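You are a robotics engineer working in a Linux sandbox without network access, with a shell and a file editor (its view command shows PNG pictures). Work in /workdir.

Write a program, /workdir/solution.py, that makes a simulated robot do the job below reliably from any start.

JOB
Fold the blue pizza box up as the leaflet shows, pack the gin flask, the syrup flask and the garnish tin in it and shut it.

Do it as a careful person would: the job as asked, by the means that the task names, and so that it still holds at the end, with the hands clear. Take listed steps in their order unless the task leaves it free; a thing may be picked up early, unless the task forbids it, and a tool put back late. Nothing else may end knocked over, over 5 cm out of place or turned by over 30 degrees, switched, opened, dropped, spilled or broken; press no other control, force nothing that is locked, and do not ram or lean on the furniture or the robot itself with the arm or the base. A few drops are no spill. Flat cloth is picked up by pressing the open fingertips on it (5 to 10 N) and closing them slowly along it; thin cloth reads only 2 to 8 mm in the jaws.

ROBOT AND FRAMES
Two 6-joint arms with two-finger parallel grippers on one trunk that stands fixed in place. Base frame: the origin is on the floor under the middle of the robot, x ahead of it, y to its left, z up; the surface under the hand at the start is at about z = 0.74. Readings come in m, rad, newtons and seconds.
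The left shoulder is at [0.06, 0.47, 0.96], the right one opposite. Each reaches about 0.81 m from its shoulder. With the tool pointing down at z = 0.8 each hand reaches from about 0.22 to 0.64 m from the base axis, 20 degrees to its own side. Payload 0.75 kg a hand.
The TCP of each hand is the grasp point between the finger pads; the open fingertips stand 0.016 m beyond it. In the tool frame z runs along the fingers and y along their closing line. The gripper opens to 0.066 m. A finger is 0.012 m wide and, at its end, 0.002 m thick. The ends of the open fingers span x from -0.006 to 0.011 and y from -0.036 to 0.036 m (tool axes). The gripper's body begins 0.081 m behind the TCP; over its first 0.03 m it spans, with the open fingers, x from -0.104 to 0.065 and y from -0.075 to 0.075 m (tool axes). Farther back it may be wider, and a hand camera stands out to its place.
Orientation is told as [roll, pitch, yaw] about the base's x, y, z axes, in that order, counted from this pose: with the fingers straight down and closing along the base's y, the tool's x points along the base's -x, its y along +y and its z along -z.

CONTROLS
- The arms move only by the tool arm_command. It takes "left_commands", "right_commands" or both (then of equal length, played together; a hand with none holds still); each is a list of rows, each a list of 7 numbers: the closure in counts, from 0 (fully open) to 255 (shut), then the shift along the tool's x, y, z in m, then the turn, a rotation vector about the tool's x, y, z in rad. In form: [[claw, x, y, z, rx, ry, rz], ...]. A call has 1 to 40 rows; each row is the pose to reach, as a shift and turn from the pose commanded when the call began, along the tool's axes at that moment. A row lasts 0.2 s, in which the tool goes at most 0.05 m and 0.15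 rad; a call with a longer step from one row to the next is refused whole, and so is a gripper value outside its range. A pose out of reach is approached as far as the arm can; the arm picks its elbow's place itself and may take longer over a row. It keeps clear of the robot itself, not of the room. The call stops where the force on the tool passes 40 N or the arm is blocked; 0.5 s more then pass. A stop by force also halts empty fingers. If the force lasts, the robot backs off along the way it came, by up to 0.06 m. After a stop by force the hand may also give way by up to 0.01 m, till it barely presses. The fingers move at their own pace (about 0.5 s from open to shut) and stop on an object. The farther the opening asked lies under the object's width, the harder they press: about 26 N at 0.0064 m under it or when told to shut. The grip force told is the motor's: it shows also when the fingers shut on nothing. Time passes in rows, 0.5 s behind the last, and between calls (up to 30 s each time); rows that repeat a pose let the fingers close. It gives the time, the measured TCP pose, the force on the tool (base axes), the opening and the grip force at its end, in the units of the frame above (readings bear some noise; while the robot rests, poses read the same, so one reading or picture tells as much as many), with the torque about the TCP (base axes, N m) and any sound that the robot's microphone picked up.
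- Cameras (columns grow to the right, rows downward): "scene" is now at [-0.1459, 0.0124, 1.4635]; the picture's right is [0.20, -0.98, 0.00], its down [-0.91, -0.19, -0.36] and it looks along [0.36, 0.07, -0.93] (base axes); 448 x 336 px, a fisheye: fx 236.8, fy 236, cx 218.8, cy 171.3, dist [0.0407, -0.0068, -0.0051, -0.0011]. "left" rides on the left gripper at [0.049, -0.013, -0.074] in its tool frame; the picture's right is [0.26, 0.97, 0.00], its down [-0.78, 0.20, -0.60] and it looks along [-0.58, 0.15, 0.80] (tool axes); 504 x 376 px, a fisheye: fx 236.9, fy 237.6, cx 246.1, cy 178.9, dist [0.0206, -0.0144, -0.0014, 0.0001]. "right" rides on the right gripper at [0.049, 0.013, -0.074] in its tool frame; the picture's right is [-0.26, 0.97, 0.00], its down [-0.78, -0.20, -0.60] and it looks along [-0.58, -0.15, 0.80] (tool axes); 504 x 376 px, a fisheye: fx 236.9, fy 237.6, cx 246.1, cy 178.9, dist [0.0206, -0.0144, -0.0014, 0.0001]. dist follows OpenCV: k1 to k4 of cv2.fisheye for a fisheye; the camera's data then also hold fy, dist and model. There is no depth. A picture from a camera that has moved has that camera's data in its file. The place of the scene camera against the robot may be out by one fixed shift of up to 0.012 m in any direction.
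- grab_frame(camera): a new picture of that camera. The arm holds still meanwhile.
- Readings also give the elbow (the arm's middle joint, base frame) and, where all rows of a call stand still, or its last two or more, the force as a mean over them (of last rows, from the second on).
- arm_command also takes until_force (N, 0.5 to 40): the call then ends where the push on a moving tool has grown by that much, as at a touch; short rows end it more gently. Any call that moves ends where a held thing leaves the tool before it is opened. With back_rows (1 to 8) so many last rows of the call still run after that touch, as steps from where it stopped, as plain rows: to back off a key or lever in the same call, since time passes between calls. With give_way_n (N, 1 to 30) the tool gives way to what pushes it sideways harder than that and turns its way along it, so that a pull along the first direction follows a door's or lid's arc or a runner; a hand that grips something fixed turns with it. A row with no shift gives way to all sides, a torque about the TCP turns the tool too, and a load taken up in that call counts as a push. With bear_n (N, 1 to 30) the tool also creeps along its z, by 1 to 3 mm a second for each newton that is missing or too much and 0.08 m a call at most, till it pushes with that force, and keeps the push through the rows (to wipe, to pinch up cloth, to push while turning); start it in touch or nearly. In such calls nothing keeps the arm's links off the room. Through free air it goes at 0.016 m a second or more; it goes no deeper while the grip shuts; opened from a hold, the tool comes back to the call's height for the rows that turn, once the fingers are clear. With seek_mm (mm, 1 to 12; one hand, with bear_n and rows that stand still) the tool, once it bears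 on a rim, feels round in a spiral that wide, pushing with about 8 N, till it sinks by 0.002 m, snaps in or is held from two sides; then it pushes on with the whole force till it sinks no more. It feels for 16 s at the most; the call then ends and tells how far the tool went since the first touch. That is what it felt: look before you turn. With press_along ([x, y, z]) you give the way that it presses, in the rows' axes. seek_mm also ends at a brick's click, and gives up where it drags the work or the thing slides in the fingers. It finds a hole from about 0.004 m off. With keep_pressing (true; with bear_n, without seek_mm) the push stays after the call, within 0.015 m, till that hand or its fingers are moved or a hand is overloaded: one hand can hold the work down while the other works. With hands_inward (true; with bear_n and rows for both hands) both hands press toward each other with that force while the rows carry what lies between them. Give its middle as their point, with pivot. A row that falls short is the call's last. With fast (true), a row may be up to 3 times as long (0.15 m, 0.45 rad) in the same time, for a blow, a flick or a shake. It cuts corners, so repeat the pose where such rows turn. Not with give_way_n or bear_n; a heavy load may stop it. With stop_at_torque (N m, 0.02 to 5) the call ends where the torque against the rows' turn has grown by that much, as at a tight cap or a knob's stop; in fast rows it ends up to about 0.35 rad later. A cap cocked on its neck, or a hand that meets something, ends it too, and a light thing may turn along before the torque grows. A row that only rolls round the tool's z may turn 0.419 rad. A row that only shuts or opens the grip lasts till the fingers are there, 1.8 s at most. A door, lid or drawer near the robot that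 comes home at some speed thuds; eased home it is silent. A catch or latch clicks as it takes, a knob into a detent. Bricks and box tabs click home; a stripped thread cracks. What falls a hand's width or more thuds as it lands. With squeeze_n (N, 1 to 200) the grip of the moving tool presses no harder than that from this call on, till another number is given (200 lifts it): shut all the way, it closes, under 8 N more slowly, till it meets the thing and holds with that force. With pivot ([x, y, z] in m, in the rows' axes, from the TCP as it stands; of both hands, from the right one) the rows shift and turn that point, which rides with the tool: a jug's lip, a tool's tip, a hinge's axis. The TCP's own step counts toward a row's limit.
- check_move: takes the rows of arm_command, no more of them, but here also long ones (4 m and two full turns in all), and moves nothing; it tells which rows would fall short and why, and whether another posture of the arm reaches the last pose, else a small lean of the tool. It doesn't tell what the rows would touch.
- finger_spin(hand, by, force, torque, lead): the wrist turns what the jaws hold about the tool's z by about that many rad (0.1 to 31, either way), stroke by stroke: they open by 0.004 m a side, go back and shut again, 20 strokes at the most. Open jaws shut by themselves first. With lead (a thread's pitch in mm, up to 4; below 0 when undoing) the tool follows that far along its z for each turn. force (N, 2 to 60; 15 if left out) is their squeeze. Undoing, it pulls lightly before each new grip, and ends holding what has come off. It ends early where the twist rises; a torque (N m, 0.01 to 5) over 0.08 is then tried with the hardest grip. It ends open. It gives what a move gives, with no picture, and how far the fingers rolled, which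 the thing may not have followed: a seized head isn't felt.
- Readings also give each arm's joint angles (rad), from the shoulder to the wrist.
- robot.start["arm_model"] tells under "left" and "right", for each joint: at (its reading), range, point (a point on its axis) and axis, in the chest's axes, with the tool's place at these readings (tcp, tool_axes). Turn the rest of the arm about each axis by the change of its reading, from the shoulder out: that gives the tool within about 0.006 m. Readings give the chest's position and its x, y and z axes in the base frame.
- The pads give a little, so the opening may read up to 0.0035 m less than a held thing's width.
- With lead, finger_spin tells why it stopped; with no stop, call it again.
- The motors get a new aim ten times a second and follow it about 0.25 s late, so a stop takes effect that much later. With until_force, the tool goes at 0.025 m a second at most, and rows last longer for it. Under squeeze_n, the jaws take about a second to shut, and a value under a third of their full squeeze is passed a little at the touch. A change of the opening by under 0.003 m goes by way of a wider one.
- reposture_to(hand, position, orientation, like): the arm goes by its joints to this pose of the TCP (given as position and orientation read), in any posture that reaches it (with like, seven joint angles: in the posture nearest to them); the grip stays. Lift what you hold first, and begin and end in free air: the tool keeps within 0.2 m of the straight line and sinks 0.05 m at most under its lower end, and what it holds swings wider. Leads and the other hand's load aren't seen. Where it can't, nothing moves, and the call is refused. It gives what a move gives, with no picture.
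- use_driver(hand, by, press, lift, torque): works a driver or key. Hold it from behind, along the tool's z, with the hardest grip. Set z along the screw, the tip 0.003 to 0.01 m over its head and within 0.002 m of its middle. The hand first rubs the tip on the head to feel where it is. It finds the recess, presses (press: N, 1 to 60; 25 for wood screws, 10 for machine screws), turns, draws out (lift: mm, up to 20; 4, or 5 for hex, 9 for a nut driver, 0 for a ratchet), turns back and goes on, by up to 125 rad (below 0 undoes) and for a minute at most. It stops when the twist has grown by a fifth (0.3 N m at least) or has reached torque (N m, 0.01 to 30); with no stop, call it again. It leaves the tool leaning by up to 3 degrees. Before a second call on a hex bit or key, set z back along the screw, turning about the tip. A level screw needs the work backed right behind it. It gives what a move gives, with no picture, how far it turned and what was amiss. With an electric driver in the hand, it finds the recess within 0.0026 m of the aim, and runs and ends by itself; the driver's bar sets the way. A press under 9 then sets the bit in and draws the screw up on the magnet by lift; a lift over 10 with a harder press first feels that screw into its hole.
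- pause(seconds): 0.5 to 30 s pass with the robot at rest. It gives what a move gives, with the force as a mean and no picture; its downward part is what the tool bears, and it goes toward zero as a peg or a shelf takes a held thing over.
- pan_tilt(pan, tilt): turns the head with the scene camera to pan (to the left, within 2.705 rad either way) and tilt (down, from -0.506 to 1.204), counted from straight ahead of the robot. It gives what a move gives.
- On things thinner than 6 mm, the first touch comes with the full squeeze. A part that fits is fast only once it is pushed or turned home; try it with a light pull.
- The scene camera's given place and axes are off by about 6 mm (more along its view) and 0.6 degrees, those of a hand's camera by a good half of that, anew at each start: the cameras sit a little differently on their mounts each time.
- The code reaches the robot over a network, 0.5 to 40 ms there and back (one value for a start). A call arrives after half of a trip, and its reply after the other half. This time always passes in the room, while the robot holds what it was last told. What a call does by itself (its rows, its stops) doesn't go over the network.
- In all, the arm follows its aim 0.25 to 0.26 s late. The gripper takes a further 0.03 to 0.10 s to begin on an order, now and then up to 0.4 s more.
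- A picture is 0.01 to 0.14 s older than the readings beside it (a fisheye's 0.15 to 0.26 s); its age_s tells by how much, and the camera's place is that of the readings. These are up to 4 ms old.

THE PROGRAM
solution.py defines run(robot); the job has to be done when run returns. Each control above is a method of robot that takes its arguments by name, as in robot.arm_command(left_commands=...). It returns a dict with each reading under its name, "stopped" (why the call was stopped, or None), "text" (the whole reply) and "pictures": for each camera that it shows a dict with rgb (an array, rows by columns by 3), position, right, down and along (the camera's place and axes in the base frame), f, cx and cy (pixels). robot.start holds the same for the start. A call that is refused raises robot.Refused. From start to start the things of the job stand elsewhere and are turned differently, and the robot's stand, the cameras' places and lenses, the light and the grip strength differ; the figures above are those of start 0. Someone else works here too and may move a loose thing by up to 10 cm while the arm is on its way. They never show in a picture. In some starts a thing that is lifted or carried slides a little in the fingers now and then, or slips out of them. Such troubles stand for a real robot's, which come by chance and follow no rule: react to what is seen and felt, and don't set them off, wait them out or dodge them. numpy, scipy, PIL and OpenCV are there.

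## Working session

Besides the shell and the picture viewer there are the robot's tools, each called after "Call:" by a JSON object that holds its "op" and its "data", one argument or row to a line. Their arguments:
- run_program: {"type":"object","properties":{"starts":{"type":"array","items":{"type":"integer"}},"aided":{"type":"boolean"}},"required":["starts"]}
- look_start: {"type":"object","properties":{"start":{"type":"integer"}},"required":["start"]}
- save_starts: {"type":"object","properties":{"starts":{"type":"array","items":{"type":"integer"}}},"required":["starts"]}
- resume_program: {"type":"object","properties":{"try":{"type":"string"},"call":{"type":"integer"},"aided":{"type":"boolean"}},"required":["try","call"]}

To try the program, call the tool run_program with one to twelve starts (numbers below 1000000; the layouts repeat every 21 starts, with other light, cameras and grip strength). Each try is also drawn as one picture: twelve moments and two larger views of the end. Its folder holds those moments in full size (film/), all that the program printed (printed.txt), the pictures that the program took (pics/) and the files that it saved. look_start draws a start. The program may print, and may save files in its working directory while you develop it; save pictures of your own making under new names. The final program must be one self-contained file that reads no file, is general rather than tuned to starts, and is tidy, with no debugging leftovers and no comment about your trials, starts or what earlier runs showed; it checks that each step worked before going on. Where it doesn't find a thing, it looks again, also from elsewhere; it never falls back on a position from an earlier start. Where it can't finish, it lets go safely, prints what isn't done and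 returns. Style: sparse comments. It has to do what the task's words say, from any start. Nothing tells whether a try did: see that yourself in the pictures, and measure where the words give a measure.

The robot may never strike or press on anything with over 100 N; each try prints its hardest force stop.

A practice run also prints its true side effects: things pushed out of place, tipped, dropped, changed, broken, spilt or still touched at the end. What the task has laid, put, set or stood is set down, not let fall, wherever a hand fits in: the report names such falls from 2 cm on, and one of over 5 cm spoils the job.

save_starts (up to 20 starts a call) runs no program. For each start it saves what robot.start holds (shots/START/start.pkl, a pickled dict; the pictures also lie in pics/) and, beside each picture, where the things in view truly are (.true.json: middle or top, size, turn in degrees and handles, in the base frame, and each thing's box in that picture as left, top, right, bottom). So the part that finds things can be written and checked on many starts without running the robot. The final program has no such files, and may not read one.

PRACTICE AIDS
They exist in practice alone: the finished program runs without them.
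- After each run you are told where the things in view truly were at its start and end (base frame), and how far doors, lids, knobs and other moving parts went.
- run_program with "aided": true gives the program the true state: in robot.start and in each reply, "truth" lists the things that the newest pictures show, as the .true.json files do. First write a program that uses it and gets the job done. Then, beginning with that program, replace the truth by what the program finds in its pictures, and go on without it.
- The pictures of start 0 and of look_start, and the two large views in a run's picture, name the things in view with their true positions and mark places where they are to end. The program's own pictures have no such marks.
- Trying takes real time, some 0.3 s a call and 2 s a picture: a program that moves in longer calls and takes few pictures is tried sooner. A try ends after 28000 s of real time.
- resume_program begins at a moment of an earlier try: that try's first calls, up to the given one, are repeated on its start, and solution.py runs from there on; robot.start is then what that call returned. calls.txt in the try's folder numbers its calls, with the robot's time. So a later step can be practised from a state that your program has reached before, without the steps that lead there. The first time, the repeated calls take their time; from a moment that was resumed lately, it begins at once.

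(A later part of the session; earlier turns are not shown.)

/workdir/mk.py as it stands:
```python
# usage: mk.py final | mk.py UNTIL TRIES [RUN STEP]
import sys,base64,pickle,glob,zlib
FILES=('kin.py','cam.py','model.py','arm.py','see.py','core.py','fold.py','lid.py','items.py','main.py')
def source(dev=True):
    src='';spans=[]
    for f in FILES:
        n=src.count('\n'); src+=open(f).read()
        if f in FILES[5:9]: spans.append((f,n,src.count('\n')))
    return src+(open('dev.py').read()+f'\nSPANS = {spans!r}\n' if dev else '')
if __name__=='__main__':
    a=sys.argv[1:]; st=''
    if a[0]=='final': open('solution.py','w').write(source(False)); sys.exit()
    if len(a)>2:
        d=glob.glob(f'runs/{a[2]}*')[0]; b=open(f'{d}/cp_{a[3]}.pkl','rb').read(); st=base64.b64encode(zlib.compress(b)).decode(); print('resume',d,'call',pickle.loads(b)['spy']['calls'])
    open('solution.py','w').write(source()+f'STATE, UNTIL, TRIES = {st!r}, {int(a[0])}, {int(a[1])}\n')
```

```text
truly, at the end (base frame, m): blue pizza box middle [0.357, -0.033, 0.741], turned -179.0 degrees; gin flask middle [0.388, -0.018, 0.754], turned -174.0 degrees; blue pizza box inside top [0.357, -0.034, 0.743], turned -179.0 degrees; syrup flask middle [0.616, 0.003, 0.751], turned -161.0 degrees; garnish tin middle [0.353, -0.083, 0.755], turned -39.0 degrees; blue pizza box lid flap middle [0.362, -0.318, 0.878], turned to 95.9 degrees (shut 90.0, open 0.0); blue pizza box right lid wing middle [0.263, -0.248, 0.831], turned to 55.9 degrees (shut 90.0, open 0.0); blue pizza box lid middle [0.361, -0.251, 0.815], turned to -1.8 degrees (shut 90.0, open 0.0); riser tube middle [0.49, 0.43, 0.831], turned -90.0 degrees; blue pizza box left lid wing middle [0.459, -0.244, 0.831], turned to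 55.8 degrees (shut 90.0, open 0.0); blue pizza box wall top middle [0.356, 0.061, 0.793], turned to 80.3 degrees (shut 90.0, open 0.0); siphon spout middle [0.492, 0.33, 0.778], turned -90.0 degrees; blue pizza box front wall middle [0.356, 0.064, 0.767], turned to 89.5 degrees (shut 90.0, open 0.0); blue pizza box inner wall middle [0.356, 0.057, 0.769], turned to 98.8 degrees (shut 90.0, open 0.0); drying block middle [0.49, 0.38, 0.76], turned -90.0 degrees; blue pizza box right back ear middle [0.296, -0.126, 0.767], turned to 91.7 degrees (shut 90.0, open 0.0)
truly, parts that move: blue pizza box left side turns from 90 (shut) to 0 (open) degrees: 0 at the start, 0 to 159.7 on the way, 90 at the end; blue pizza box left back ear turns from 90 (shut) to 0 (open) degrees: 0 at the start, -74 to 155.1 on the way, 92.2 at the end; blue pizza box back wall turns from 90 (shut) to 0 (open) degrees: -0 at the start, -2.6 to 90.5 on the way, 32.3 at the end; blue pizza box left front ear turns from 90 (shut) to 0 (open) degrees: -0 at the start, -74.1 to 143.7 on the way, 89.6 at the end; blue pizza box front wall turns from 90 (shut) to 0 (open) degrees: -0 at the start, -4.5 to 90.5 on the way, 89.5 at the end; blue pizza box wall top turns from 90 (shut) to 0 (open) degrees: -0 at the start, -0.1 to 98.1 on the way, 80.3 at the end; blue pizza box right side turns from 90 (shut) to 0 (open) degrees: 0 at the start, 0 to 157.2 on the way, 90 at the end; blue pizza box inner wall turns from 90 (shut) to 0 (open) degrees: 0 at the start, 0 to 110.1 on the way, 98.8 at the end
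Could not lay the blank ready this time: the right hand missed its hold.
Could not pack the syrup flask this time: the syrup flask is out of reach.
Could not pack the syrup flask this time: the syrup flask is out of reach.
Could not pack the syrup flask this time: the syrup flask is out of reach.
Could not pack the syrup flask this time: the syrup flask is out of reach.
Not done: pack the syrup flask, pack the garnish tin, tuck the wings in, shut the lid (the syrup flask is out of reach).

start 1024: the program ran to its end; ended at 1116 s after 598 calls; force stops 0; side effects: none; picture: runs/089_start1024/film.png
truly, at the start (base frame, m): blue pizza box middle [0.457, -0.233, 0.741], turned -180.0 degrees; gin flask middle [0.314, -0.01, 0.751], turned -29.0 degrees; blue pizza box inside top [0.457, -0.234, 0.743], turned -180.0 degrees; syrup flask middle [0.356, 0.116, 0.751], turned 93.0 degrees; garnish tin middle [0.57, 0.121, 0.752], turned -143.0 degrees; blue pizza box inner wall middle [0.456, -0.053, 0.741], turned to 0.0 degrees (shut 90.0, open 0.0); blue pizza box right side middle [0.339, -0.233, 0.741], turned to 0.0 degrees (shut 90.0, open 0.0); blue pizza box right front ear middle [0.339, -0.111, 0.741], turned to -0.0 degrees (shut 90.0, open 0.0); blue pizza box wall top middle [0.456, -0.081, 0.741], turned to -0.0 degrees (shut 90.0, open 0.0); blue pizza box right back ear middle [0.34, -0.355, 0.741], turned to 0.0 degrees (shut 90.0, open 0.0); blue pizza box front wall middle [0.456, -0.11, 0.741], turned to -0.0 degrees (shut 90.0, open 0.0); blue pizza box back wall middle [0.457, -0.355, 0.741], turned to -0.0 degrees (shut 90.0, open 0.0); blue pizza box left side middle [0.574, -0.232, 0.741], turned to 0.0 degrees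 (shut 90.0, open 0.0); blue pizza box right lid wing middle [0.35, -0.476, 0.741], turned to 0.0 degrees (shut 90.0, open 0.0); blue pizza box left back ear middle [0.574, -0.354, 0.741], turned to 0.0 degrees (shut 90.0, open 0.0); blue pizza box lid middle [0.458, -0.472, 0.741], turned to 0.0 degrees (shut 90.0, open 0.0)
truly, at the end (base frame, m): blue pizza box middle [0.367, -0.033, 0.741], turned 180.0 degrees; blue pizza box inside top [0.367, -0.034, 0.743], turned 180.0 degrees; blue pizza box wall top middle [0.367, 0.061, 0.793], turned to 83.2 degrees (shut 90.0, open 0.0); blue pizza box front wall middle [0.367, 0.064, 0.767], turned to 89.5 degrees (shut 90.0, open 0.0); blue pizza box inner wall middle [0.367, 0.057, 0.768], turned to 95.9 degrees (shut 90.0, open 0.0); riser tube middle [0.54, 0.48, 0.831], turned -90.0 degrees; siphon spout middle [0.542, 0.38, 0.778], turned -90.0 degrees; blue pizza box back wall middle [0.366, -0.129, 0.767], turned to 90.5 degrees (shut 90.0, open 0.0)
truly, parts that move: blue pizza box inner wall turns from 90 (shut) to 0 (open) degrees: 0 at the start, 0 to 109.5 on the way, 95.9 at the end; blue pizza box right side turns from 90 (shut) to 0 (open) degrees: 0 at the start, 0 to 155.7 on the way, 89.7 at the end; blue pizza box right front ear turns from 90 (shut) to 0 (open) degrees: -0 at the start, -61.4 to 143 on the way, 89.6 at the end; blue pizza box wall top turns from 90 (shut) to 0 (open) degrees: -0 at the start, -0.2 to 98.3 on the way, 83.2 at the end; blue pizza box right back ear turns from 90 (shut) to 0 (open) degrees: 0 at the start, -61.4 to 154.9 on the way, 91.8 at the end; blue pizza box front wall turns from 90 (shut) to 0 (open) degrees: -0 at the start, -4.7 to 90.6 on the way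, 89.5 at the end; blue pizza box back wall turns from 90 (shut) to 0 (open) degrees: -0 at the start, -2.6 to 90.6 on the way, 90.5 at the end; blue pizza box left side turns from 90 (shut) to 0 (open) degrees: 0 at the start, 0 to 159.7 on the way, 89.7 at the end
The box is folded, packed and shut.

start 1025: the program ran to its end; ended at 1087 s after 574 calls; force stops 0; side effects: none; picture: runs/089_start1025/film.png
truly, at the start (base frame, m): blue pizza box middle [0.37, -0.305, 0.741], turned -151.0 degrees; gin flask middle [0.338, -0.016, 0.751], turned -109.0 degrees; blue pizza box inside top [0.371, -0.307, 0.743], turned -151.0 degrees; syrup flask middle [0.527, 0.112, 0.751], turned 76.0 degrees; garnish tin middle [0.449, 0.031, 0.752], turned -33.0 degrees; blue pizza box left front ear middle [0.413, -0.141, 0.741], turned to -0.0 degrees (shut 90.0, open 0.0); blue pizza box inner wall middle [0.283, -0.148, 0.741], turned to 0.0 degrees (shut 90.0, open 0.0); blue pizza box back wall middle [0.429, -0.412, 0.741], turned to -0.0 degrees (shut 90.0, open 0.0); blue pizza box wall top middle [0.297, -0.173, 0.741], turned to -0.0 degrees (shut 90.0, open 0.0); blue pizza box left back ear middle [0.531, -0.355, 0.741], turned to 0.0 degrees (shut 90.0, open 0.0); blue pizza box right back ear middle [0.326, -0.468, 0.741], turned to 0.0 degrees (shut 90.0, open 0.0); blue pizza box left side middle [0.472, -0.249, 0.741], turned to 0.0 degrees (shut 90.0, open 0.0); blue pizza box front wall middle [0.311, -0.198, 0.741], turned to -0.0 degrees (shut 90.0, open 0.0); blue pizza box right side middle [0.267, -0.361, 0.741], turned to 0.0 degrees (shut 90.0, open 0.0); blue pizza box lid middle [0.485, -0.515, 0.741], turned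 to 0.0 degrees (shut 90.0, open 0.0); blue pizza box left lid wing middle [0.58, -0.466, 0.741], turned to 0.0 degrees (shut 90.0, open 0.0)
truly, at the end (base frame, m): blue pizza box middle [0.366, -0.032, 0.741], turned -179.0 degrees; blue pizza box inside top [0.366, -0.034, 0.743], turned -179.0 degrees; blue pizza box wall top middle [0.365, 0.062, 0.793], turned to 81.3 degrees (shut 90.0, open 0.0); riser tube middle [0.49, 0.48, 0.831], turned -90.0 degrees; siphon spout middle [0.492, 0.38, 0.778], turned -90.0 degrees; blue pizza box front wall middle [0.364, 0.065, 0.767], turned to 89.5 degrees (shut 90.0, open 0.0); blue pizza box inner wall middle [0.365, 0.058, 0.768], turned to 97.8 degrees (shut 90.0, open 0.0); blue pizza box back wall middle [0.367, -0.128, 0.767], turned to 90.5 degrees (shut 90.0, open 0.0); drying block middle [0.49, 0.43, 0.76], turned -90.0 degrees
truly, parts that move: blue pizza box left front ear turns from 90 (shut) to 0 (open) degrees: -0 at the start, -73.1 to 138.5 on the way, 89.6 at the end; blue pizza box inner wall turns from 90 (shut) to 0 (open) degrees: 0 at the start, 0 to 109.5 on the way, 97.8 at the end; blue pizza box back wall turns from 90 (shut) to 0 (open) degrees: -0 at the start, -2.7 to 90.6 on the way, 90.5 at the end; blue pizza box wall top turns from 90 (shut) to 0 (open) degrees: -0 at the start, -0.3 to 98.5 on the way, 81.3 at the end; blue pizza box left back ear turns from 90 (shut) to 0 (open) degrees: 0 at the start, -73.1 to 154.7 on the way, 92 at the end; blue pizza box right back ear turns from 90 (shut) to 0 (open) degrees: 0 at the start, -66.7 to 155.9 on the way, 92.8 at the end; blue pizza box left side turns from 90 (shut) to 0 (open) degrees: 0 at the start, 0 to 159.1 on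 the way, 89.9 at the end; blue pizza box front wall turns from 90 (shut) to 0 (open) degrees: -0 at the start, -3.9 to 90.5 on the way, 89.5 at the end
The box is folded, packed and shut.
```

```bash
cd /workdir && cat see.py
```

```text
# The open fingers' outlines in a hand camera's picture, in pixels from its centre.
FINGERS = [[(-62, -38), (-80, -44), (-190, 35), (-280, 40), (-280, 220), (-85, 220)],
           [(66, -74), (215, -45), (280, -52), (280, 220), (185, 220), (66, -48)]]
STRIP = np.arange(-8, 8.1, 0.5)
TAPER = np.exp(-STRIP ** 2 / 32) / np.exp(-STRIP ** 2 / 32).sum()


def clear_view(cam, name, opening=OPEN, loaded=False):
    """Where the picture shows the room, not the fingers, their load or the lens's rim."""
    mask = np.zeros(cam.rgb.shape[:2], np.uint8)
    cv2.circle(mask, tuple(map(int, cam.c)), 250, 1, -1)
    for finger, way in zip(FINGERS, (1, -1)) if name in SIDE else []:
        P = np.array(finger, float)
        shift = way * (OPEN - opening) * np.outer(1200 + 8 * np.maximum(P[:, 1], 0), [1, -0.22])
        cv2.fillPoly(mask, [np.int32((P + shift) * [SIDE[name], 1] + cam.c)], 0)
    if loaded:
        cv2.ellipse(mask, tuple(map(int, cam.c - [0, 20])), (85, 150), -14 * SIDE[name], 0, 360, 0, -1)
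    return mask.astype(np.float32)


def blueness(rgb):
    f = cv2.GaussianBlur(rgb.astype(np.float32), (0, 0), 0.6)
    return np.clip(5 * (f[..., 2] - f[..., 0]) / (f[..., 2] + f[..., 0] + 16), -1, 1)


def cast(cam, prisms, frames, uv):
    rays = (cam.ray(uv.reshape(-1, 2)) @ cam.R.T).astype(np.float32)
    hits = np.array([(np.full(len(rays), 8.0), -np.ones(len(rays)))] + [p.hit(frames[p.part], cam.p, rays) for p in prisms])
    first = hits[:, 0].argmin(0)
    return [v.reshape(uv.shape[:-1]) for v in (*hits[first, :, np.arange(len(rays))].T, first - 1)]


class Edges:
    """Short lines across the model's visible edges, and how well the picture matches each at each shift."""

    def __init__(self, cam, image, prisms, frames, reach, gap):
        self.cam = cam
        P = np.vstack([apply(frames[p.part], p.marks) for p in prisms])
        uv = cam.project(P)
        way = cam.project(np.vstack([apply(frames[p.part], p.marks + p.ways) for p in prisms])) - uv
        length = np.linalg.norm(way, axis=1) + 1e-9
        keep = np.diff(np.floor(np.cumsum(length) / gap), prepend=0) > 0
        keep &= sample(cv2.dilate(cam.view, np.ones((21, 21))), uv[:, None])[:, 0] > 0.5
        i = np.flatnonzero(keep)
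        source = np.concatenate([[k] * len(p.marks) for k, p in enumerate(prisms)])
        if len(i):
            depth, _, first = cast(cam, prisms, frames, uv[i])
            i = i[(depth > np.linalg.norm(P[i] - cam.p, axis=1) - 0.008) | (first == source[i]) & (prisms is BOX)]
        if not len(i):
            raise Failed('the thing is out of view')
        n = np.c_[-way[i, 1], way[i, 0]] / length[i, None]
        T = cast(cam, prisms, frames, uv[i, None] + n[:, None] * STRIP[:, None])[1]
        T = gaussian_filter1d(T, 1.6, axis=1, mode='nearest')
        T -= (T @ TAPER)[:, None]
        power = T ** 2 @ TAPER
        ok = power > min(0.3, power.max())
        i, self.n, T = i[ok], n[ok], T[ok] * TAPER / power[ok, None]
        self.uv = uv[i]
        self.parts = list(dict.fromkeys(p.part for p in prisms))
        self.owner = np.array([self.parts.index(p.part) for p in prisms])[source[i]]
        self.local = np.vstack([p.marks for p in prisms])[i]
        self.shifts = np.arange(-reach, reach + 0.1, 0.5)
        U = self.uv[:, None] + self.n[:, None] * np.arange(-reach - 8, reach + 8.1, 0.5)[:, None]
        seen = sliding_window_view(sample(cam.view, U), len(STRIP), 1)[..., 6:-6].min(2) > 0.9
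        match = np.einsum('idk,ik->id', sliding_window_view(sample(image, U), len(STRIP), 1), T)
        self.seen, self.match = seen, np.clip(match, 0, 1.2) * seen

    def moved(self, frames):
        M = np.array([frames[part] for part in self.parts])[self.owner]
        return ((self.cam.project(np.einsum('nij,nj->ni', M[:, :3, :3], self.local) + M[:, :3, 3]) - self.uv) * self.n).sum(1)

    def at(self, table, d):
        k = np.rint((d - self.shifts[0]) * 2).astype(int)
        return np.where((k >= 0) & (k < table.shape[1]), table[np.arange(len(table)), np.clip(k, 0, table.shape[1] - 1)], 0)

    def climb(self, J, x0, X, blurs):
        """Draws each row of X toward the matching edges near it, against a unit prior."""
        m = self.match
        peaks = np.pad(m[:, 1:-1] * (m[:, 1:-1] >= m[:, 2:]) * (m[:, 1:-1] > m[:, :-2]), ((0, 0), (1, 1))) ** 2
        for blur in blurs:
            G = np.exp(-(self.shifts[:, None] - self.shifts) ** 2 / (2 * blur ** 2))
            mass = peaks @ G
            aim = peaks * self.shifts @ G / (mass + 1e-9)
            for _ in range(3):
                d = (X - x0) @ J.T
                w = self.at(mass / (mass + 0.15), d) / max(blur, 2.0) ** 2
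                H = (J.T * w[:, None]) @ J + np.eye(len(x0))
                X = np.linalg.solve(H, ((w * (self.at(aim, d) + J @ x0)) @ J)[..., None])[..., 0]
        score = self.at(mass, (X - x0) @ J.T).sum(1) - (X ** 2).sum(1)
        return X[score.argmax()], H[score.argmax()]


def fit(cam, image, prisms, frames_at, size, reaches=(45, 20, 8), gap=6):
    """The unit-prior parameters x for which frames_at(x) matches the picture, their covariance and the edges."""
    x, rng = np.zeros(size), np.random.default_rng(0)
    for k, reach in enumerate(reaches):
        edges = Edges(cam, image, prisms, frames_at(x), reach, gap)
        J = np.array([edges.moved(frames_at(x + 0.01 * e)) * 100 for e in np.eye(size)]).T
        X = x + rng.normal(size=(60 if k < len(reaches) - 1 else 1, size)) / (1 + 2 * k)
        X[0] = x
        x, H = edges.climb(J, x, X, [b for b in (10, 6, 3.5, 2, 1.2) if b <= max(2, reach / 4)])
    d = edges.moved(frames_at(x))
    edges.found = np.max([edges.at(edges.match, d + k) for k in (-1, 0, 1)], 0) > 0.3
    edges.shown = edges.at(edges.seen, d) > 0
    return x, np.linalg.inv(H), edges


def planar(x, y, yaw):
    return pose([x, y, TABLE], Rz(yaw))


def twist(v, about):
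    R = expR(v[3:])
    return pose(about - R @ about + v[:3], R)


class Sight:
    """The box fitted to one picture: B as this camera sees it, place for the world, angles and their spreads."""

    def __init__(self, cam, B, angles, free, slack, error, about, **kw):
        scale = np.r_[slack, error, np.radians(list(free.values()))]

        def state(x):
            v = x * scale
            place = pose([v[0], v[1], 0]) @ B @ pose([0, 0, 0], Rz(v[2]))
            turned = {k: angles.get(k, 0) + math.degrees(a) for k, a in zip(free, v[9:])}
            return place, twist(v[3:9], about) @ place, {**angles, **turned}

        def frames_at(x):
            _, Bx, ax = state(x)
            return {k: Bx @ F for k, F in panel_frames(ax).items()}

        x, cov, self.edges = fit(cam, blueness(cam.rgb), BOX, frames_at, len(scale), **kw)
        self.place, self.B, self.angles = state(x)
        self.spread = dict(zip(free, np.sqrt(np.diag(cov))[9:] * list(free.values())))
        self.found, self.shown = int(self.edges.found.sum()), int(self.edges.shown.sum())
        self.odd = float(x @ x)
        self.score = 1.5 * self.found - 0.5 * self.shown - self.odd


CELL = 0.003
GRID = np.stack(np.meshgrid(np.arange(0.1, 0.85, CELL), np.arange(-0.75, 0.48, CELL), indexing='ij'), -1)
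DISC = [(24 * cos(a), 24 * sin(a)) for a in range(0, 360, 30)]
FLASK = [(19, -46), (19, 22), (9, 28), (9, 46), (-9, 46), (-9, 28), (-19, 22), (-19, -46)]
ITEMS = {'gin flask': FLASK, 'syrup flask': FLASK, 'garnish tin': DISC}
GLASS = [Prism(0, FLASK[:3] + FLASK[5:], 1, 21, [1] * 8, [1, 21]), Prism(0, FLASK[2:6], 3, 19, [1] * 6, [3, 19])]


def from_above(cam, image, z):
    return sample(image, cam.project(np.dstack([GRID, np.full(GRID.shape[:2], TABLE + z)])))


def cells(P):
    return np.int32(np.rint((np.asarray(P)[..., 1::-1] - GRID[0, 0, ::-1]) / CELL))


def footprint(outline, T):
    return apply(T, np.c_[outline, np.zeros(len(outline))] / 1000)


def paint(shapes, margin=0.0):
    mask = np.zeros(GRID.shape[:2], np.uint8)
    for P in shapes:
        cv2.fillConvexPoly(mask, cv2.convexHull(cells(P)), 1)
    return cv2.distanceTransform(1 - mask, cv2.DIST_L2, 5) * CELL <= margin


def box_shapes(B, angles):
    F = panel_frames(angles)
    return [apply(B @ F[p.part], p.corners) for p in BOX]


def best_match(image, mask, centre, turns, allowed, ring=3):
    """Where, and turned by how much about its centre, the mask fits the image best: x, y, turn and score."""
    c = cells(centre)
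    r = int(np.abs(np.argwhere(mask)[:, ::-1] - c).max() * 1.2) + ring + 3
    best = (0, 0, 0, -9)
    for turn in turns:
        M = cv2.getRotationMatrix2D(tuple(map(float, c)), turn, 1)
        M[:, 2] += r - c
        inner = cv2.warpAffine(mask.astype(np.float32), M, (2 * r + 1, 2 * r + 1))
        rim = cv2.dilate(inner, np.ones((2 * ring + 1,) * 2)) - inner
        score = cv2.filter2D(image, -1, inner / inner.sum() - rim / rim.sum(), borderType=cv2.BORDER_CONSTANT) / 2
        at = np.unravel_index(np.where(allowed, score, -9).argmax(), score.shape)
        best = max(best, (*GRID[at], D(turn), score[at]), key=lambda b: b[3])
    return best


def near(centre, radius):
    return np.linalg.norm(GRID - centre[:2], axis=2) < radius


def tones(cam, table):
    """How much each pixel looks like wood and like each item, from -1 to 1, going by the colour seen on the table."""
    rgb = cv2.GaussianBlur(cam.rgb.astype(np.float32), (0, 0), 0.6)
    f = np.log(rgb + 8)
    u, v, top = f[..., 1] - f[..., 0], f[..., 2] - f[..., 1], f.max(2)
    pixels = np.indices(u.shape)[::-1].reshape(2, -1).T
    warm = table[spots(cam.on_plane(pixels, TABLE))].reshape(u.shape) & (cam.view > 0)
    warm &= (u + v < -0.2) & (top > 4.5) & (np.abs(u - v / 1.9) < 0.15) & (rgb[..., 1] < 250)
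    if warm.sum() < 150:
        raise Failed('the table is out of view')
    lime, grey, light = (w - np.median(w[warm]) for w in (u - v / 1.9, v, top))
    fold = lambda *parts: np.clip(np.min(parts, 0), -1, 1).astype(np.float32)
    glare = fold(rgb[..., 1] - 245, 225 - rgb[..., 2])
    no_glare = np.maximum((245 - rgb[..., 0]) / 8, (-0.04 - grey) / 0.08)
    flask = fold((lime - 0.17) / 0.12, (-0.05 - v) / 0.1, (top - 3.3) / 0.3, no_glare)
    pale = fold((grey - 0.15) / 0.07, (0.22 - u - v) / 0.1, (0.15 - lime) / 0.08, (top - 4.0) / 0.3)
    wood = np.maximum(fold((0.14 - grey) / 0.05, (0.13 - np.abs(lime)) / 0.05, (light + 0.8) / 0.2), glare)
    return {'wood': wood, 'flask': flask, 'green': fold((u - 0.03) / 0.08, flask), 'pale': np.where(top > 4.3, pale, pale * 0.2)}


def opened(mask, size):
    return cv2.morphologyEx(np.uint8(mask), cv2.MORPH_OPEN, np.ones((size, size)))


def table_top(cam, blank):
    """The table round the blank, and what the leaflet hides of it; that shadow's near rim is the leaflet's foot."""
    ahead = GRID[..., 0] > 0.2
    tone = tones(cam, paint(blank, 0.06) & ahead)
    _, labels, stats, _ = cv2.connectedComponentsWithStats(opened((from_above(cam, tone['wood'], 0) > 0) & ahead, 3))
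    top = paint([GRID[np.isin(labels, 1 + np.flatnonzero(stats[1:, 4] > 0.2 * stats[1:, 4].max()))]])
    paper = from_above(cam, np.maximum(tone['pale'], blueness(cam.rgb) - 0.5), 0) > 0
    paper &= (GRID[..., 0] > 0.45) & top.any(0) & ~paint(blank, 0.02)
    return top, opened(1 - opened(~paper, 5), 23) > 0


def find_box(cam, B, angles, turns, radius):
    """The box's most likely places within the radius of B, one for each list of turns."""
    mask = paint([cam.on_plane(cam.project(P), TABLE) for P in box_shapes(B, angles)])
    image = from_above(cam, blueness(cam.rgb), 0)
    found = [best_match(image, mask, B[:3, 3], some, near(B[:3, 3], radius), 6) for some in turns]
    return [pose([x, y, TABLE], Rz(turn) @ B[:3, :3]) for x, y, turn, _ in found]


def find_items(cam, table, within=True, least=0.4):
    found, here, tone = {}, planar(0.4, 0, 0), tones(cam, table)
    flasks, green, pale = (from_above(cam, tone[k] * cam.view, z) for k, z in (('flask', 0.014), ('green', 0.014), ('pale', 0.022)))
    shape = paint([footprint(FLASK[:2] + FLASK[6:], here), footprint(FLASK[2:6], here)])
    for _ in range(2):
        x, y, turn, score = best_match(flasks, shape, here[:3, 3], range(0, 360, 10), table & within)
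        if score > 0.35:
            body = paint([footprint(FLASK, planar(x, y, turn))])
            gin = (green[body] > 0).sum() > 0.15 * (flasks[body] > 0).sum()
            found.setdefault('gin flask' if gin else 'syrup flask', planar(x, y, turn))
            flasks[body] = -1
    x, y, _, score = best_match(pale, paint([footprint(DISC, here)]), here[:3, 3], [0], table & within, 4)
    if score > least:
        found['garnish tin'] = planar(x, y, 0)
    return found


def fit_flask(cam, table, T):
    state = lambda x: pose([0.005 * x[0], 0.005 * x[1], 0]) @ T @ pose([0, 0, 0], Rz(x[2] * 0.1))
    return state(fit(cam, tones(cam, table)['flask'], GLASS, lambda x: {0: state(x)}, 3, (20, 8), 3)[0])


def fit_tin(cam, T):
    """Fits the two rings of the lid's label and rim, whose size also gives the distance."""
    image = np.log(cv2.GaussianBlur(cam.rgb.astype(np.float32), (0, 0), 0.7) + 20)
    ring = np.array([(cos(a), sin(a), 0) for a in range(0, 360, 12)])
    top = T[:3, 3] + [0, 0, 0.024]
    for span in 0.012, 0.002:
        x, y, k = np.stack(np.meshgrid(*[np.linspace(-span, span, 13)] * 3)).reshape(3, -1)
        P = top + np.c_[x, y, 0 * x] + np.outer(2 * k, (top - cam.p) / np.linalg.norm(top - cam.p))
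        at = lambda r: sample(image, cam.project(P[:, None] + r * ring))
        edge = lambda r: np.tanh(np.linalg.norm(at(r - 0.0012) - at(r + 0.0012), axis=2) / 0.5).mean(1)
        top = P[np.argmax(edge(0.0184) + edge(0.0235) - 0.03 * ((P[:, 2] - TABLE - 0.024) / 0.008) ** 2)]
    return pose(top - [0, 0, 0.024], T[:3, :3])


def face_points(outline):
    P = np.array(outline, np.float32)
    grid = np.stack(np.meshgrid(*map(np.arange, P.min(0), P.max(0) + 0.1, (2.0, 2.0))), -1).reshape(-1, 2)
    way = np.roll(P, -1, 0) - P
    inside = ((grid[:, None] - P) * (way[:, ::-1] * [-1, 1])).sum(2).min(1) > -1e-3
    return np.c_[grid[inside], np.full(inside.sum(), 3)] / 1000


FACES = {name: face_points(panel[3]) for name, panel in PANELS.items()}
FINGER = np.array([(x, y, 16 - s) for s in (0, 12, 24, 36, 48)
                   for x in (-4 - s / 8, 3.5, 10 + s / 8) for y in (0, 1.5 + 0.31 * s, 3 + 0.62 * s)]) / 1000
BODY = np.array([(x, y, -81) for x in range(-104, 70, 13) for w in [75 if abs(x) < 30 else 30] for y in np.linspace(-w, w, 7)]) / 1000


def box_heights(B, angles):
    F = panel_frames(angles)
    P = np.vstack([apply(B @ F[name], points) for name, points in FACES.items()])
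    H = np.zeros(GRID.shape[:2], np.float32)
    np.maximum.at(H, spots(P), np.float32(P[:, 2] - TABLE))
    return H


def spots(P):
    return tuple(np.clip(cells(P)[:, ::-1], 0, np.array(GRID.shape[:2]) - 1).T)


def clearance(H, T, opening):
    """How far the hand at T stays above the heights H."""
    finger = FINGER + [0, opening / 2, 0]
    P = apply(T, np.vstack([finger, finger * [1, -1, 1], BODY]))
    return (P[:, 2] - TABLE - H[spots(P)]).min()
```

```bash
cd /workdir && cat core.py
```

```text
FAR, NEAR = ('side', 1), ('side', -1)
VIEWS = [(-0.2, 0.95), (0.3, 1.05), (-0.6, 0.85)]
HAND_ERROR = (0.005, 0.005, 0.004, 0.03, 0.03, 0.03)


def heading(T):
    return math.degrees(math.atan2(T[1, 0], T[0, 0]))


class Job:
    """The robot, and what is known of the room, the box and the items."""

    def __init__(self, robot):
        self.robot, self.last = robot, robot.start
        self.left, self.right = Arm(self, 'left'), Arm(self, 'right')
        self.B = self.table = self.held = self.view = None
        self.angles, self.doubt, self.options = dict.fromkeys(PANELS, 0.0), {}, [{}]
        self.items, self.laid, self.shift, self.clicks = {}, set(), np.zeros(3), 0
        self.room = np.full(GRID.shape[:2], 0.22, np.float32)

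    def hear(self, reply):
        self.clicks += sum(line.count('click') for line in reply['text'].split('\n') if line.startswith('heard'))
        return reply

    def send(self, **rows):
        self.last = self.hear(self.robot.arm_command(**rows))
        return self.last

    def pause(self, seconds):
        self.last = self.hear(self.robot.pause(seconds=seconds))

    def frame(self, name):
        return self.hear(self.robot.grab_frame(camera=name))['pictures'][name]

    def scene(self, view=VIEWS[0]):
        if view != self.view:
            self.hear(self.robot.pan_tilt(pan=view[0], tilt=view[1]))
            self.view = view
            self.pause(0.5)
        cam = Cam(self.frame('scene'))
        cam.p, cam.view = cam.p + self.shift, clear_view(cam, 'scene')
        return cam

    def park(self, *arms):
        for a in arms or (self.left, self.right):
            if not a.parked():
                a.go(PARK[a.h], OPEN)

    def heights(self, without=None):
        H = self.room.copy()
        for option in self.options if self.B is not None else []:
            H = np.maximum(H, box_heights(self.B, {**self.angles, **option}))
        for name, T in self.items.items():
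            if name != without and name not in self.laid:
                H = np.maximum(H, np.float32(0.027 * paint([footprint(ITEMS[name], T)])))
        return H

    def expect(self, *options, doubt=8):
        """Notes the angles that the coming move may leave, the likeliest first."""
        self.options = list(options)
        self.angles.update(options[0])
        self.doubt.update(dict.fromkeys(options[0], doubt))

    def know(self, angles):
        self.angles.update(angles)
        self.options, self.doubt = [{}], {k: v for k, v in self.doubt.items() if k not in angles}

    def match(self, cam, places, slack, error, about, share, **kw):
        fits = []
        for B, option in itertools.product(places, self.options):
            with contextlib.suppress(Failed):
                fits.append(Sight(cam, B, {**self.angles, **option}, self.doubt, (slack, slack, 4 * slack), error, about, **kw))
        best = max(fits, key=lambda s: s.score, default=None)
        if best is None or best.found < max(20, share * best.shown) or best.odd > 40:
            return None
        self.B = best.place
        if all(min(best.spread[k] for k in option) < 5 for option in self.options if option):
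            self.options = [{}]
        for k in set(self.doubt) - set(self.options[0]):
            self.angles[k], self.doubt[k] = best.angles[k], max(3, best.spread[k])
        return best

    def look(self, a, needed=True, loaded=False):
        """The box's pose as this hand sees it from where it is, which takes out the arm's own error."""
        cam = a.camera(loaded)
        for slack in (0.005, 0.015):
            best = self.match(cam, [self.B], slack, HAND_ERROR, a.read()[:3, 3], 0.65)
            if best:
                return best.B
        if needed:
            raise Failed('the box is not where it was')
        return self.B

    def watch(self, radius=0.0, view=VIEWS[0]):
        """Fits the box to the head camera's picture, searching within the radius; tells whether it was there."""
        cam, places = self.scene(view), [self.B]
        for option in self.options if radius else []:
            places += find_box(cam, self.B, {**self.angles, **option}, [range(-48, 49, 6)], radius)
        return self.match(cam, places, 0.006, (0,) * 6, self.B[:3, 3], 0.45, gap=3, reaches=(12, 6)) is not None

    def survey(self):
        """With both arms out of the way, finds the box and the items anew."""
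        self.park()
        if not any(self.watch(0.16, view) for view in VIEWS):
            raise Failed('the box is not to be seen')
        self.items = {}
        for view in VIEWS:
            self.items = {**find_items(self.scene(view), self.table, least=0.49), **self.items}
            if len(self.items) == len(ITEMS):
                return
        for x, y in ((0.33, 0.17), (0.45, 0.1)):
            self.left.go(pose([x, y, 0.93], aim(-90, 0, -10)), OPEN)
            self.items = {**find_items(self.left.camera(), self.table), **self.items}
        self.park()

    def let_go(self):
        """Opens both hands and draws them back the way their fingers point."""
        self.held = None
        for a in self.right, self.left:
            with contextlib.suppress(Failed):
                if not a.parked():
                    if a.opening() < 0.025:
                        a.jaws(0.03)
                    a.move(a.want, up(0.004 * (a.want[2, 2] < -0.5)) @ a.want)
                    a.move(a.want @ up(-0.05 - 0.05 * (a.want[2, 2] > -0.5)), step=0.012)
        self.park()


def map_table(g, cam):
    """Notes the free table, and the heights of the robot's deck and of the leaning leaflet."""
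    top, leaflet = table_top(cam, box_shapes(g.B, {}))
    depth = CELL * leaflet.cumsum(0)
    g.room = np.float32(np.where(GRID[..., 0] < 0.19, 0.11, np.minimum(0.28, 2.7 * depth)))
    g.table = top & (depth == 0)


def find_things(g):
    """Finds the blank from the head, sets the head camera right by a hand's look at it, and maps the table."""
    g.park()
    for a in g.left, g.right:
        a.mount = fit_mount(a.h, [g.robot.start['pictures'][a.h], g.frame(a.h)])
    for view in VIEWS:
        cam = g.scene(view)
        places = find_box(cam, planar(0.42, -0.1, 0), {}, (range(-90, 90, 6), range(90, 270, 6)), 0.35)
        fits = [Sight(cam, B, {}, {}, (0.008, 0.008, 0.05), (0, 0, 0.008, 0, 0, 0), B[:3, 3], gap=3, reaches=(12, 6)) for B in places]
        g.B = max(fits, key=lambda s: s.score).place
        if max(s.found for s in fits) > 40:
            break
    a, middle = g.right, apply(g.B, [0, -0.06, 0])
    a.go(pose([np.clip(middle[0], 0.32, 0.42), middle[1], TABLE + 0.15], aim(0)), OPEN)
    near_by = g.match(a.camera(), [s.place for s in fits], 0.018, HAND_ERROR, a.read()[:3, 3], 0.65)
    if not near_by:
        raise Failed('the blank is not to be seen')
    g.shift += g.B[:3, 3] - min(fits, key=lambda s: apart(s.place, g.B)[1]).B[:3, 3]
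    g.park()
    map_table(g, g.scene())
    g.survey()
```

View /workdir/runs/089_start1010/film.png

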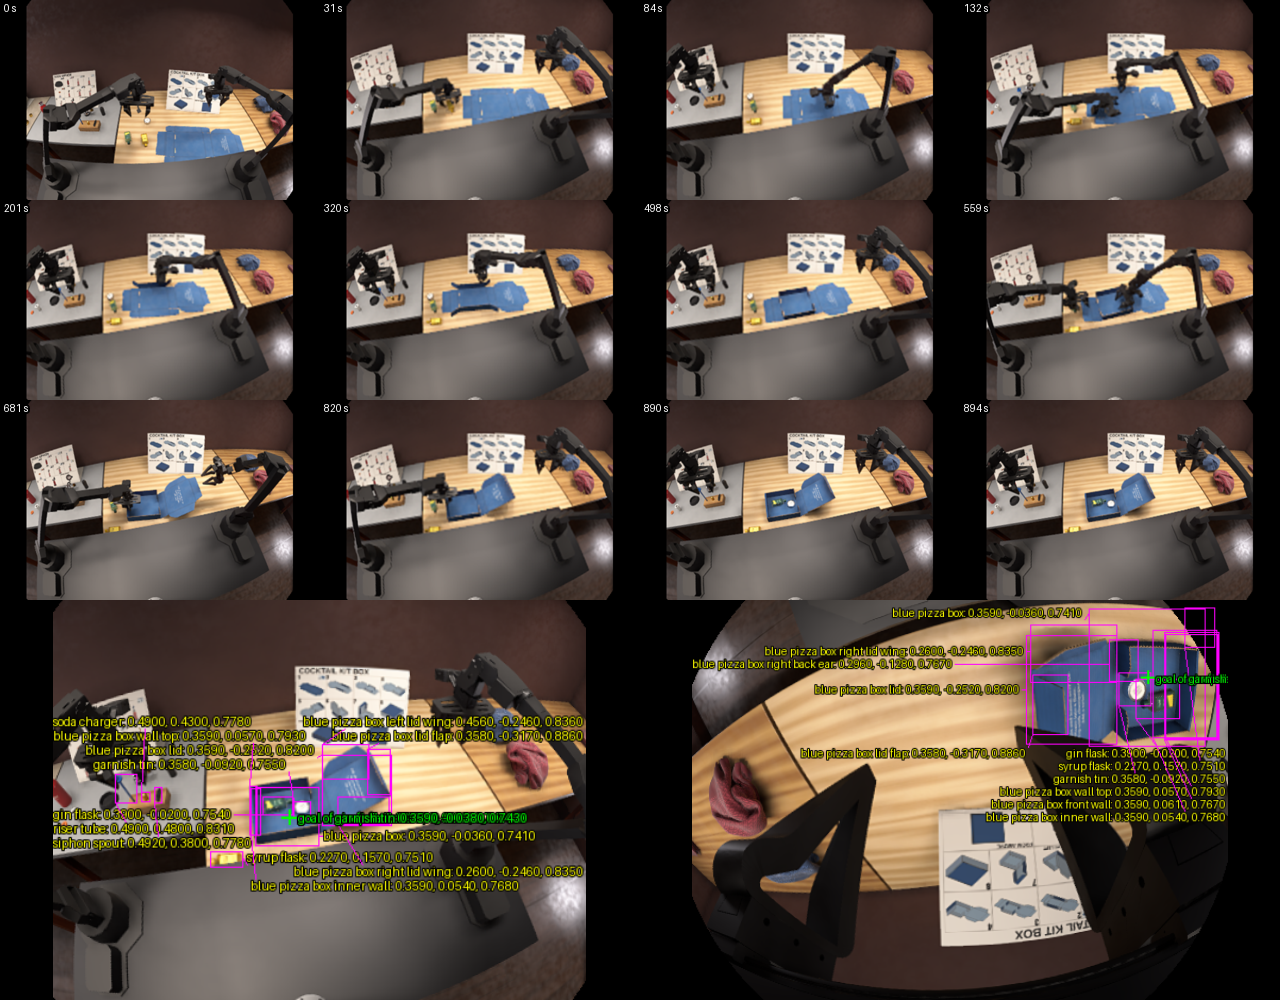

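```bash
cd /workdir && cat arm.py && cat pv.py && ls runs/089_start1010 runs/089_start1010/film && head -c 1500 runs/089_start1010/calls.txt
```

```text
TABLE = 0.74
OPEN = 0.066
# For each joint: the lag by friction and by weight in rad, and how it gives in rad per N m.
FRICTION = np.array([3, 20, 9, 5, 5, 5]) / 1000
SAG = np.array([0, 14, -2, 0, 12, 0]) / 1000
YIELD = np.array([5.5, 3.5, 2.3, 10, 8, 40]) / 1000
LOW = np.array([-3.0, -1.75, 0.25, -3.0, -1.8, -3.0])
HIGH = np.array([3.0, 1.18, 3.0, 3.0, 2.15, 3.0])
PARK = {'left': pose([0.26, 0.27, 1.1], R0), 'right': pose([0.25, -0.42, 1.08], R0)}


class Failed(Exception):
    pass


def blend(A, B, k):
    return pose(A[:3, 3] + (B[:3, 3] - A[:3, 3]) * k, A[:3, :3] @ expR(logR(A[:3, :3].T @ B[:3, :3]) * k))


def apart(A, B):
    return np.linalg.norm(A[:3, 3] - B[:3, 3]), np.linalg.norm(logR(A[:3, :3].T @ B[:3, :3]))


def up(dz):
    return pose([0, 0, dz])


def claw(opening):
    return int(round(255 * (1 - np.clip(opening / OPEN, 0, 1))))


def hand(tip, R, y=0.0):
    """The TCP pose that puts a fingertip, y mm along the closing line, at tip (mm)."""
    return pose(np.array(tip) / 1000 - R @ [0.0035, y / 1000, 0.016], R)


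def aim(heading, roll=0, pitch=0):
    """Fingers down, closing along the heading; roll leans the hand along that line, pitch across it."""
    return Rz(D(heading - 90)) @ R0 @ Rx(-D(roll)) @ Ry(-D(pitch))


def axes(y, z):
    y = np.array(y, float) / np.linalg.norm(y)
    z = z - y * (y @ z)
    z /= np.linalg.norm(z)
    return np.c_[np.cross(y, z), y, z]


def effort(h, T):
    """How awkward the pose is for the arm; infinite where it cannot be held."""
    q = ik(h, T)
    if q is None or (q < LOW + 0.1).any() or (q > HIGH - 0.1).any() or q[4] < 0.25:
        return math.inf
    d = np.linalg.norm(T[:3, 3] - T[:3, 2] * L3 - shoulder(h))
    return (max(0, d - 0.55) / 0.02) ** 2 + (max(0, 0.33 - d) / 0.04) ** 2 + 0.1 * q[5] ** 2 if d < 0.595 else math.inf


def drawn_in(h, T):
    w = T[:3, 3] - T[:3, 2] * L3 - shoulder(h)
    k = min(1, math.sqrt(max(0.0, 0.597 ** 2 - w[2] ** 2)) / math.hypot(*w[:2]))
    return pose(w * [k - 1, k - 1, 0]) @ T


class Arm:
    """One arm: keeps the commanded pose and leads the joints by their friction and sag."""

    def __init__(self, rig, h):
        self.rig, self.h = rig, h
        self.trim = np.zeros(6)
        self.sync()
        self.sent = fk(h, self.q - SAG / 2)
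        self.grip = claw(self.opening())
        self.mount = mount_guess(h)
        self.finger(0)

    def sync(self):
        self.want = self.sent = self.read()
        told = joints(self.rig.last, self.h)
        solved = ik(self.h, self.want, told)
        self.q = told if solved is None else solved
        self.lead, self.force = np.zeros(6), np.zeros(3)

    def finger(self, y):
        """Names the fingertip that works next, by its place on the closing line in mm."""
        self.spot = np.array([0.0035, y / 1000, 0.016])

    def read(self):
        r = self.rig.last
        return pose(r[self.h + '_position'], rpy2R(r[self.h + '_orientation']))

    def tip(self, frame):
        return apply(np.linalg.inv(frame) @ self.read(), self.spot) * 1000

    def opening(self):
        return self.rig.last[self.h + '_opening']

    def squeeze(self):
        return self.rig.last[self.h + '_grasp_force']

    def parked(self):
        return apart(self.want, PARK[self.h])[0] < 0.02

    def solve(self, T, near=None):
        q = ik(self.h, T, self.q if near is None else near)
        return q if q is not None and (q > LOW).all() and (q < HIGH).all() else None

    def strain(self, q, force):
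        """How far the joints give when the fingertip pushes with this force."""
        R, J = fk(self.h, q, True)
        return YIELD * (J.T @ np.r_[force, np.cross(R @ self.spot, force)])

    def command(self):
        return fk(self.h, self.q + self.lead * FRICTION - SAG + self.trim + self.strain(self.q, self.force))

    def check(self, poses):
        start, q = self.want, self.q
        for T in poses:
            for k in np.linspace(0, 1, 9)[1:]:
                q = self.solve(blend(start, T, k), q)
                if q is None:
                    raise Failed('the %s hand cannot reach %s' % (self.h, np.round(T[:3, 3], 3)))
            start = T

    def plan(self, T, opening, push, step, turn):
        """Commanded poses and claw values along the straight way to T."""
        out, start, F0, F = [], self.want, self.force, np.array(push, float)
        d, a = apart(start, T)
        n = max(1, math.ceil(max(d / step, a / turn, np.linalg.norm(F - F0) / 4) - 1e-6))
        self.grip = self.grip if opening is None else claw(opening)
        for k in range(1, n + 1):
            q = ik(self.h, blend(start, T, k / n), self.q)
            self.lead = np.clip(self.lead + (q - self.q) / 0.003 + self.strain(q, (F - F0) / n) / 0.006, -1, 1)
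            self.q, self.force = q, F0 + (F - F0) * k / n
            out.append((self.command(), self.grip))
        self.want = T
        return out

    def spaced(self, plan):
        out, last = [], self.sent
        for C, grip in plan:
            d, a = apart(last, C)
            n = max(1, math.ceil(max(d / 0.048, a / 0.145)))
            out += [(blend(last, C, k / n), grip) for k in range(1, n + 1)]
            last = C
        return out

    def rows(self, plan):
        inv = np.linalg.inv(self.sent)
        self.sent = plan[-1][0]
        return [[grip, *map(float, (inv @ C)[:3, 3]), *map(float, logR((inv @ C)[:3, :3]))] for C, grip in plan]

    def move(self, *poses, opening=None, push=(0, 0, 0), step=0.03, turn=0.1, hold=0):
        self.check(poses)
        opening, push = (v if isinstance(v, list) else [v] * len(poses) for v in (opening, push))
        plan = [row for leg in zip(poses, opening, push) for row in self.plan(*leg, step, turn)]
        play({self: plan + plan[-1:] * hold})

    def go(self, T, opening=None, clear=0.05):
        """Rises, crosses by the joints above all that stands in the way, and comes down to T."""
        H = cv2.dilate(self.rig.heights(), np.ones((9, 9)))
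        q1 = ik(self.h, T)
        if q1 is None:
            raise Failed('the %s hand cannot reach %s' % (self.h, np.round(T[:3, 3], 3)))
        n = 1 + int(np.abs(q1 - self.q).max() / 0.14)
        way = [fk(self.h, q) for q in np.linspace(self.q, q1, 3 * n + 1)]
        least = [P[2, 3] + max(0.02 - clearance(H, P, OPEN), TABLE + clear - apply(P, [0, 0, 0.016])[2]) for P in way]
        way = [drawn_in(self.h, up(max(0, z - P[2, 3])) @ P) for P, z in zip(way, maximum_filter1d(least, 5))][::3]
        self.move(*way, T, opening=[None] + [opening] * (n + 1), step=0.04, turn=0.14)

    def rise(self, dz=0.03):
        self.move(up(dz) @ self.want, step=0.012)

    def jaws(self, opening, hold=2):
        self.grip = claw(opening)
        play({self: [(self.sent, self.grip)] * hold})

    def pinch(self, least=0.001, most=0.006):
        self.jaws(0, 4)
        if not least < self.opening() < most:
            raise Failed('the %s hand missed its hold' % self.h)

    def rest(self):
        """Drops the lead: the joints' friction keeps the pose and the push."""
        self.lead = np.zeros(6)
        play({self: [(self.command(), self.grip)]})

    def settle(self, T, tol=0.0015):
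        """Goes to T in free air and takes out what the readings show is left."""
        self.move(T, step=0.02)
        for _ in range(3):
            now = self.read()
            d, a = apart(now, T)
            if d < tol and a < 6 * tol:
                break
            q = ik(self.h, now, self.q)
            sent = ik(self.h, self.sent, q)
            self.trim = np.clip(sent - q + SAG - self.lead * FRICTION, -0.025, 0.025)
            self.want, self.q = now, q
            self.move(T)

    def camera(self, loaded=False):
        self.rig.pause(0.5)
        cam = Cam(self.rig.frame(self.h))
        C = self.read() @ self.mount
        cam.p, cam.R = C[:3, 3], C[:3, :3]
        cam.view = clear_view(cam, self.h, self.opening(), loaded)
        return cam


def play(plans):
    """Sends the arms' plans in step. Any stop resets the commanded poses of both arms."""
    rig, forced = next(iter(plans)).rig, 0
    while any(plans.values()):
        plans = {a: a.spaced(plan) for a, plan in plans.items()}
        n = max(map(len, plans.values()))
        plans = {a: [plan[k * len(plan) // n] for k in range(n)] for a, plan in plans.items()}
        r = rig.send(**{a.h + '_commands': a.rows(plan[:40]) for a, plan in plans.items()})
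        stop = r['stopped'] or ''
        row, forced = re.search(r'row (\d+)', stop), forced + ('force' in stop)
        if row and ('held thing' in stop or 'force' in stop and forced < 2):
            # Card that brushes the jaws counts as a lost load, and the joints' friction as force, so the move goes on.
            for a in rig.left, rig.right:
                plans[a] = plans[a][int(row[1]) - 1:] if a in plans else [(a.sent, a.grip)]
                (C, grip), a.sent = plans[a][0], a.read()
                n = 2 + int(apart(a.sent, C)[0] / 0.02)
                plans[a][:0] = [(blend(a.sent, C, k / n), grip) for k in range(1, n)]
        elif stop or 'out of reach' in r['text']:
            for a in rig.left, rig.right:
                a.sync()
            raise Failed(stop or 'an arm was held back')
        else:
            plans = {a: plan[40:] for a, plan in plans.items()}


def together(legs, step=0.01):
    """Moves both arms leg by leg in step; legs maps each arm to its poses and its push."""
    plans = {a: [] for a in legs}
    for a, (poses, _) in legs.items():
        a.check(poses)
    for leg in zip(*(poses for poses, _ in legs.values())):
        parts = [a.plan(T, None, legs[a][1], step, 0.1) for a, T in zip(legs, leg)]
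        n = max(map(len, parts))
        for plan, part in zip(plans.values(), parts):
            plan += [part[k * len(part) // n] for k in range(n)]
    play(plans)
# usage: pv.py RUN scale cols call... : logged pictures with fit (yellow) / prior (magenta); suffix n = no overlay
import sys,glob,pickle,zlib
from mk import source
exec(source(False)+open('draw.py').read())
def load(run): return pickle.load(open(glob.glob(f'runs/{run}*/log.pkl')[0],'rb'))
def cam_of(e):
    c=Cam.__new__(Cam); vars(c).update(e['cam']); c.rgb=cv2.imdecode(c.rgb,1); c.view=np.frombuffer(zlib.decompress(c.view),np.uint8).reshape(c.rgb.shape[:2]).astype(np.float32); return c
fr=lambda B,a:{k:B@F for k,F in panel_frames(a).items()}
if __name__=='__main__':
    K=float(sys.argv[2]); ims=[]
    for n in sys.argv[4:]:
        run,_,n=n.rpartition(':'); L=load(run or sys.argv[1])
        e=[e for e in L if e['call']==int(n.rstrip('n'))][-1]; c=cam_of(e); rot=c.rgb.shape[1]==504
        if n[-1]=='n': im=overlay(c,BOX,None,None,K,n,rot)
        elif 'args' in e:
            A=e['args']; im=overlay(c,BOX,e['fit'] and fr(*e['fit']),None,K,n,rot,None if e['fit'] else fr(A['places'][0],{**A['angles'],**A['options'][0]}))
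        else:
            its=dict([e['item']]) if 'item' in e else e['items']; P=[];F={}
            for k,T in its.items():
                for p in (GLASS if 'flask' in k else [Prism(0, DISC, 23, 24, [1] * 14, [24])]): q=Prism.__new__(Prism); vars(q).update(vars(p),part=k); P.append(q); F[k]=T
            im=overlay(c,P,F or None,None,K,n,rot)
        ims.append(im)
    sheet(ims,int(sys.argv[3]))
runs/089_start1010:
calls.txt
film
film.png
pics
printed.txt
solution.py

runs/089_start1010/film:
00_0s.png
01_31s.png
02_84s.png
03_132s.png
04_201s.png
05_320s.png
06_498s.png
07_559s.png
08_681s.png
09_820s.png
10_890s.png
11_894s.png
1 3.4 s arm_command
2 5.9 s arm_command
3 5.9 s grab_frame
4 6.0 s grab_frame
5 7.2 s pan_tilt
6 8.3 s pause
7 8.3 s grab_frame
8 13.1 s arm_command
9 14.1 s pause
10 14.1 s grab_frame
11 18.6 s arm_command
12 18.6 s grab_frame
13 18.7 s grab_frame
14 19.0 s grab_frame
15 25.2 s arm_command
16 26.2 s pause
17 26.2 s grab_frame
18 27.9 s arm_command
19 28.8 s arm_command
20 29.5 s arm_command
21 31.2 s arm_command
22 32.8 s arm_command
23 34.1 s arm_command
24 37.6 s arm_command
25 38.5 s arm_command
26 39.2 s arm_command
27 41.1 s arm_command
28 42.5 s arm_command
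29 44.6 s arm_command
30 45.6 s pause
31 45.6 s grab_frame
32 49.6 s arm_command
33 50.7 s pause
34 50.7 s grab_frame
35 52.4 s arm_command
36 53.1 s arm_command
37 54.0 s arm_command
38 54.7 s arm_command
39 56.5 s arm_command
40 58.0 s arm_command
41 59.3 s arm_command
42 61.9 s arm_command
43 62.6 s arm_command
44 63.3 s arm_command
45 65.2 s arm_command
46 66.6 s arm_command
47 68.7 s arm_command
48 69.7 s pause
49 69.7 s grab_frame
50 73.4 s arm_command
51 78.0 s arm_command
52 79.0 s pause
53 79.0 s grab_frame
54 79.8 s arm_command
55 80.5 s arm_command
56 81.5 s arm_command
57 82.8 s arm_command
58 83.6 s arm_command
59 85.3 s arm_command
60 88.8 s arm_command
61 90.2 s arm_command
62 94.3 s arm_command
63 94.3 s grab_frame
64 98.4 s arm_command
65 104.2 s arm_command
66 105.2 s pause
67 105.2 s grab_frame
68 106.2 s arm_command
69 107.2 s arm_command
70 108.0 s arm_command
71 108.7 s arm_command
72 109.6 s a
```

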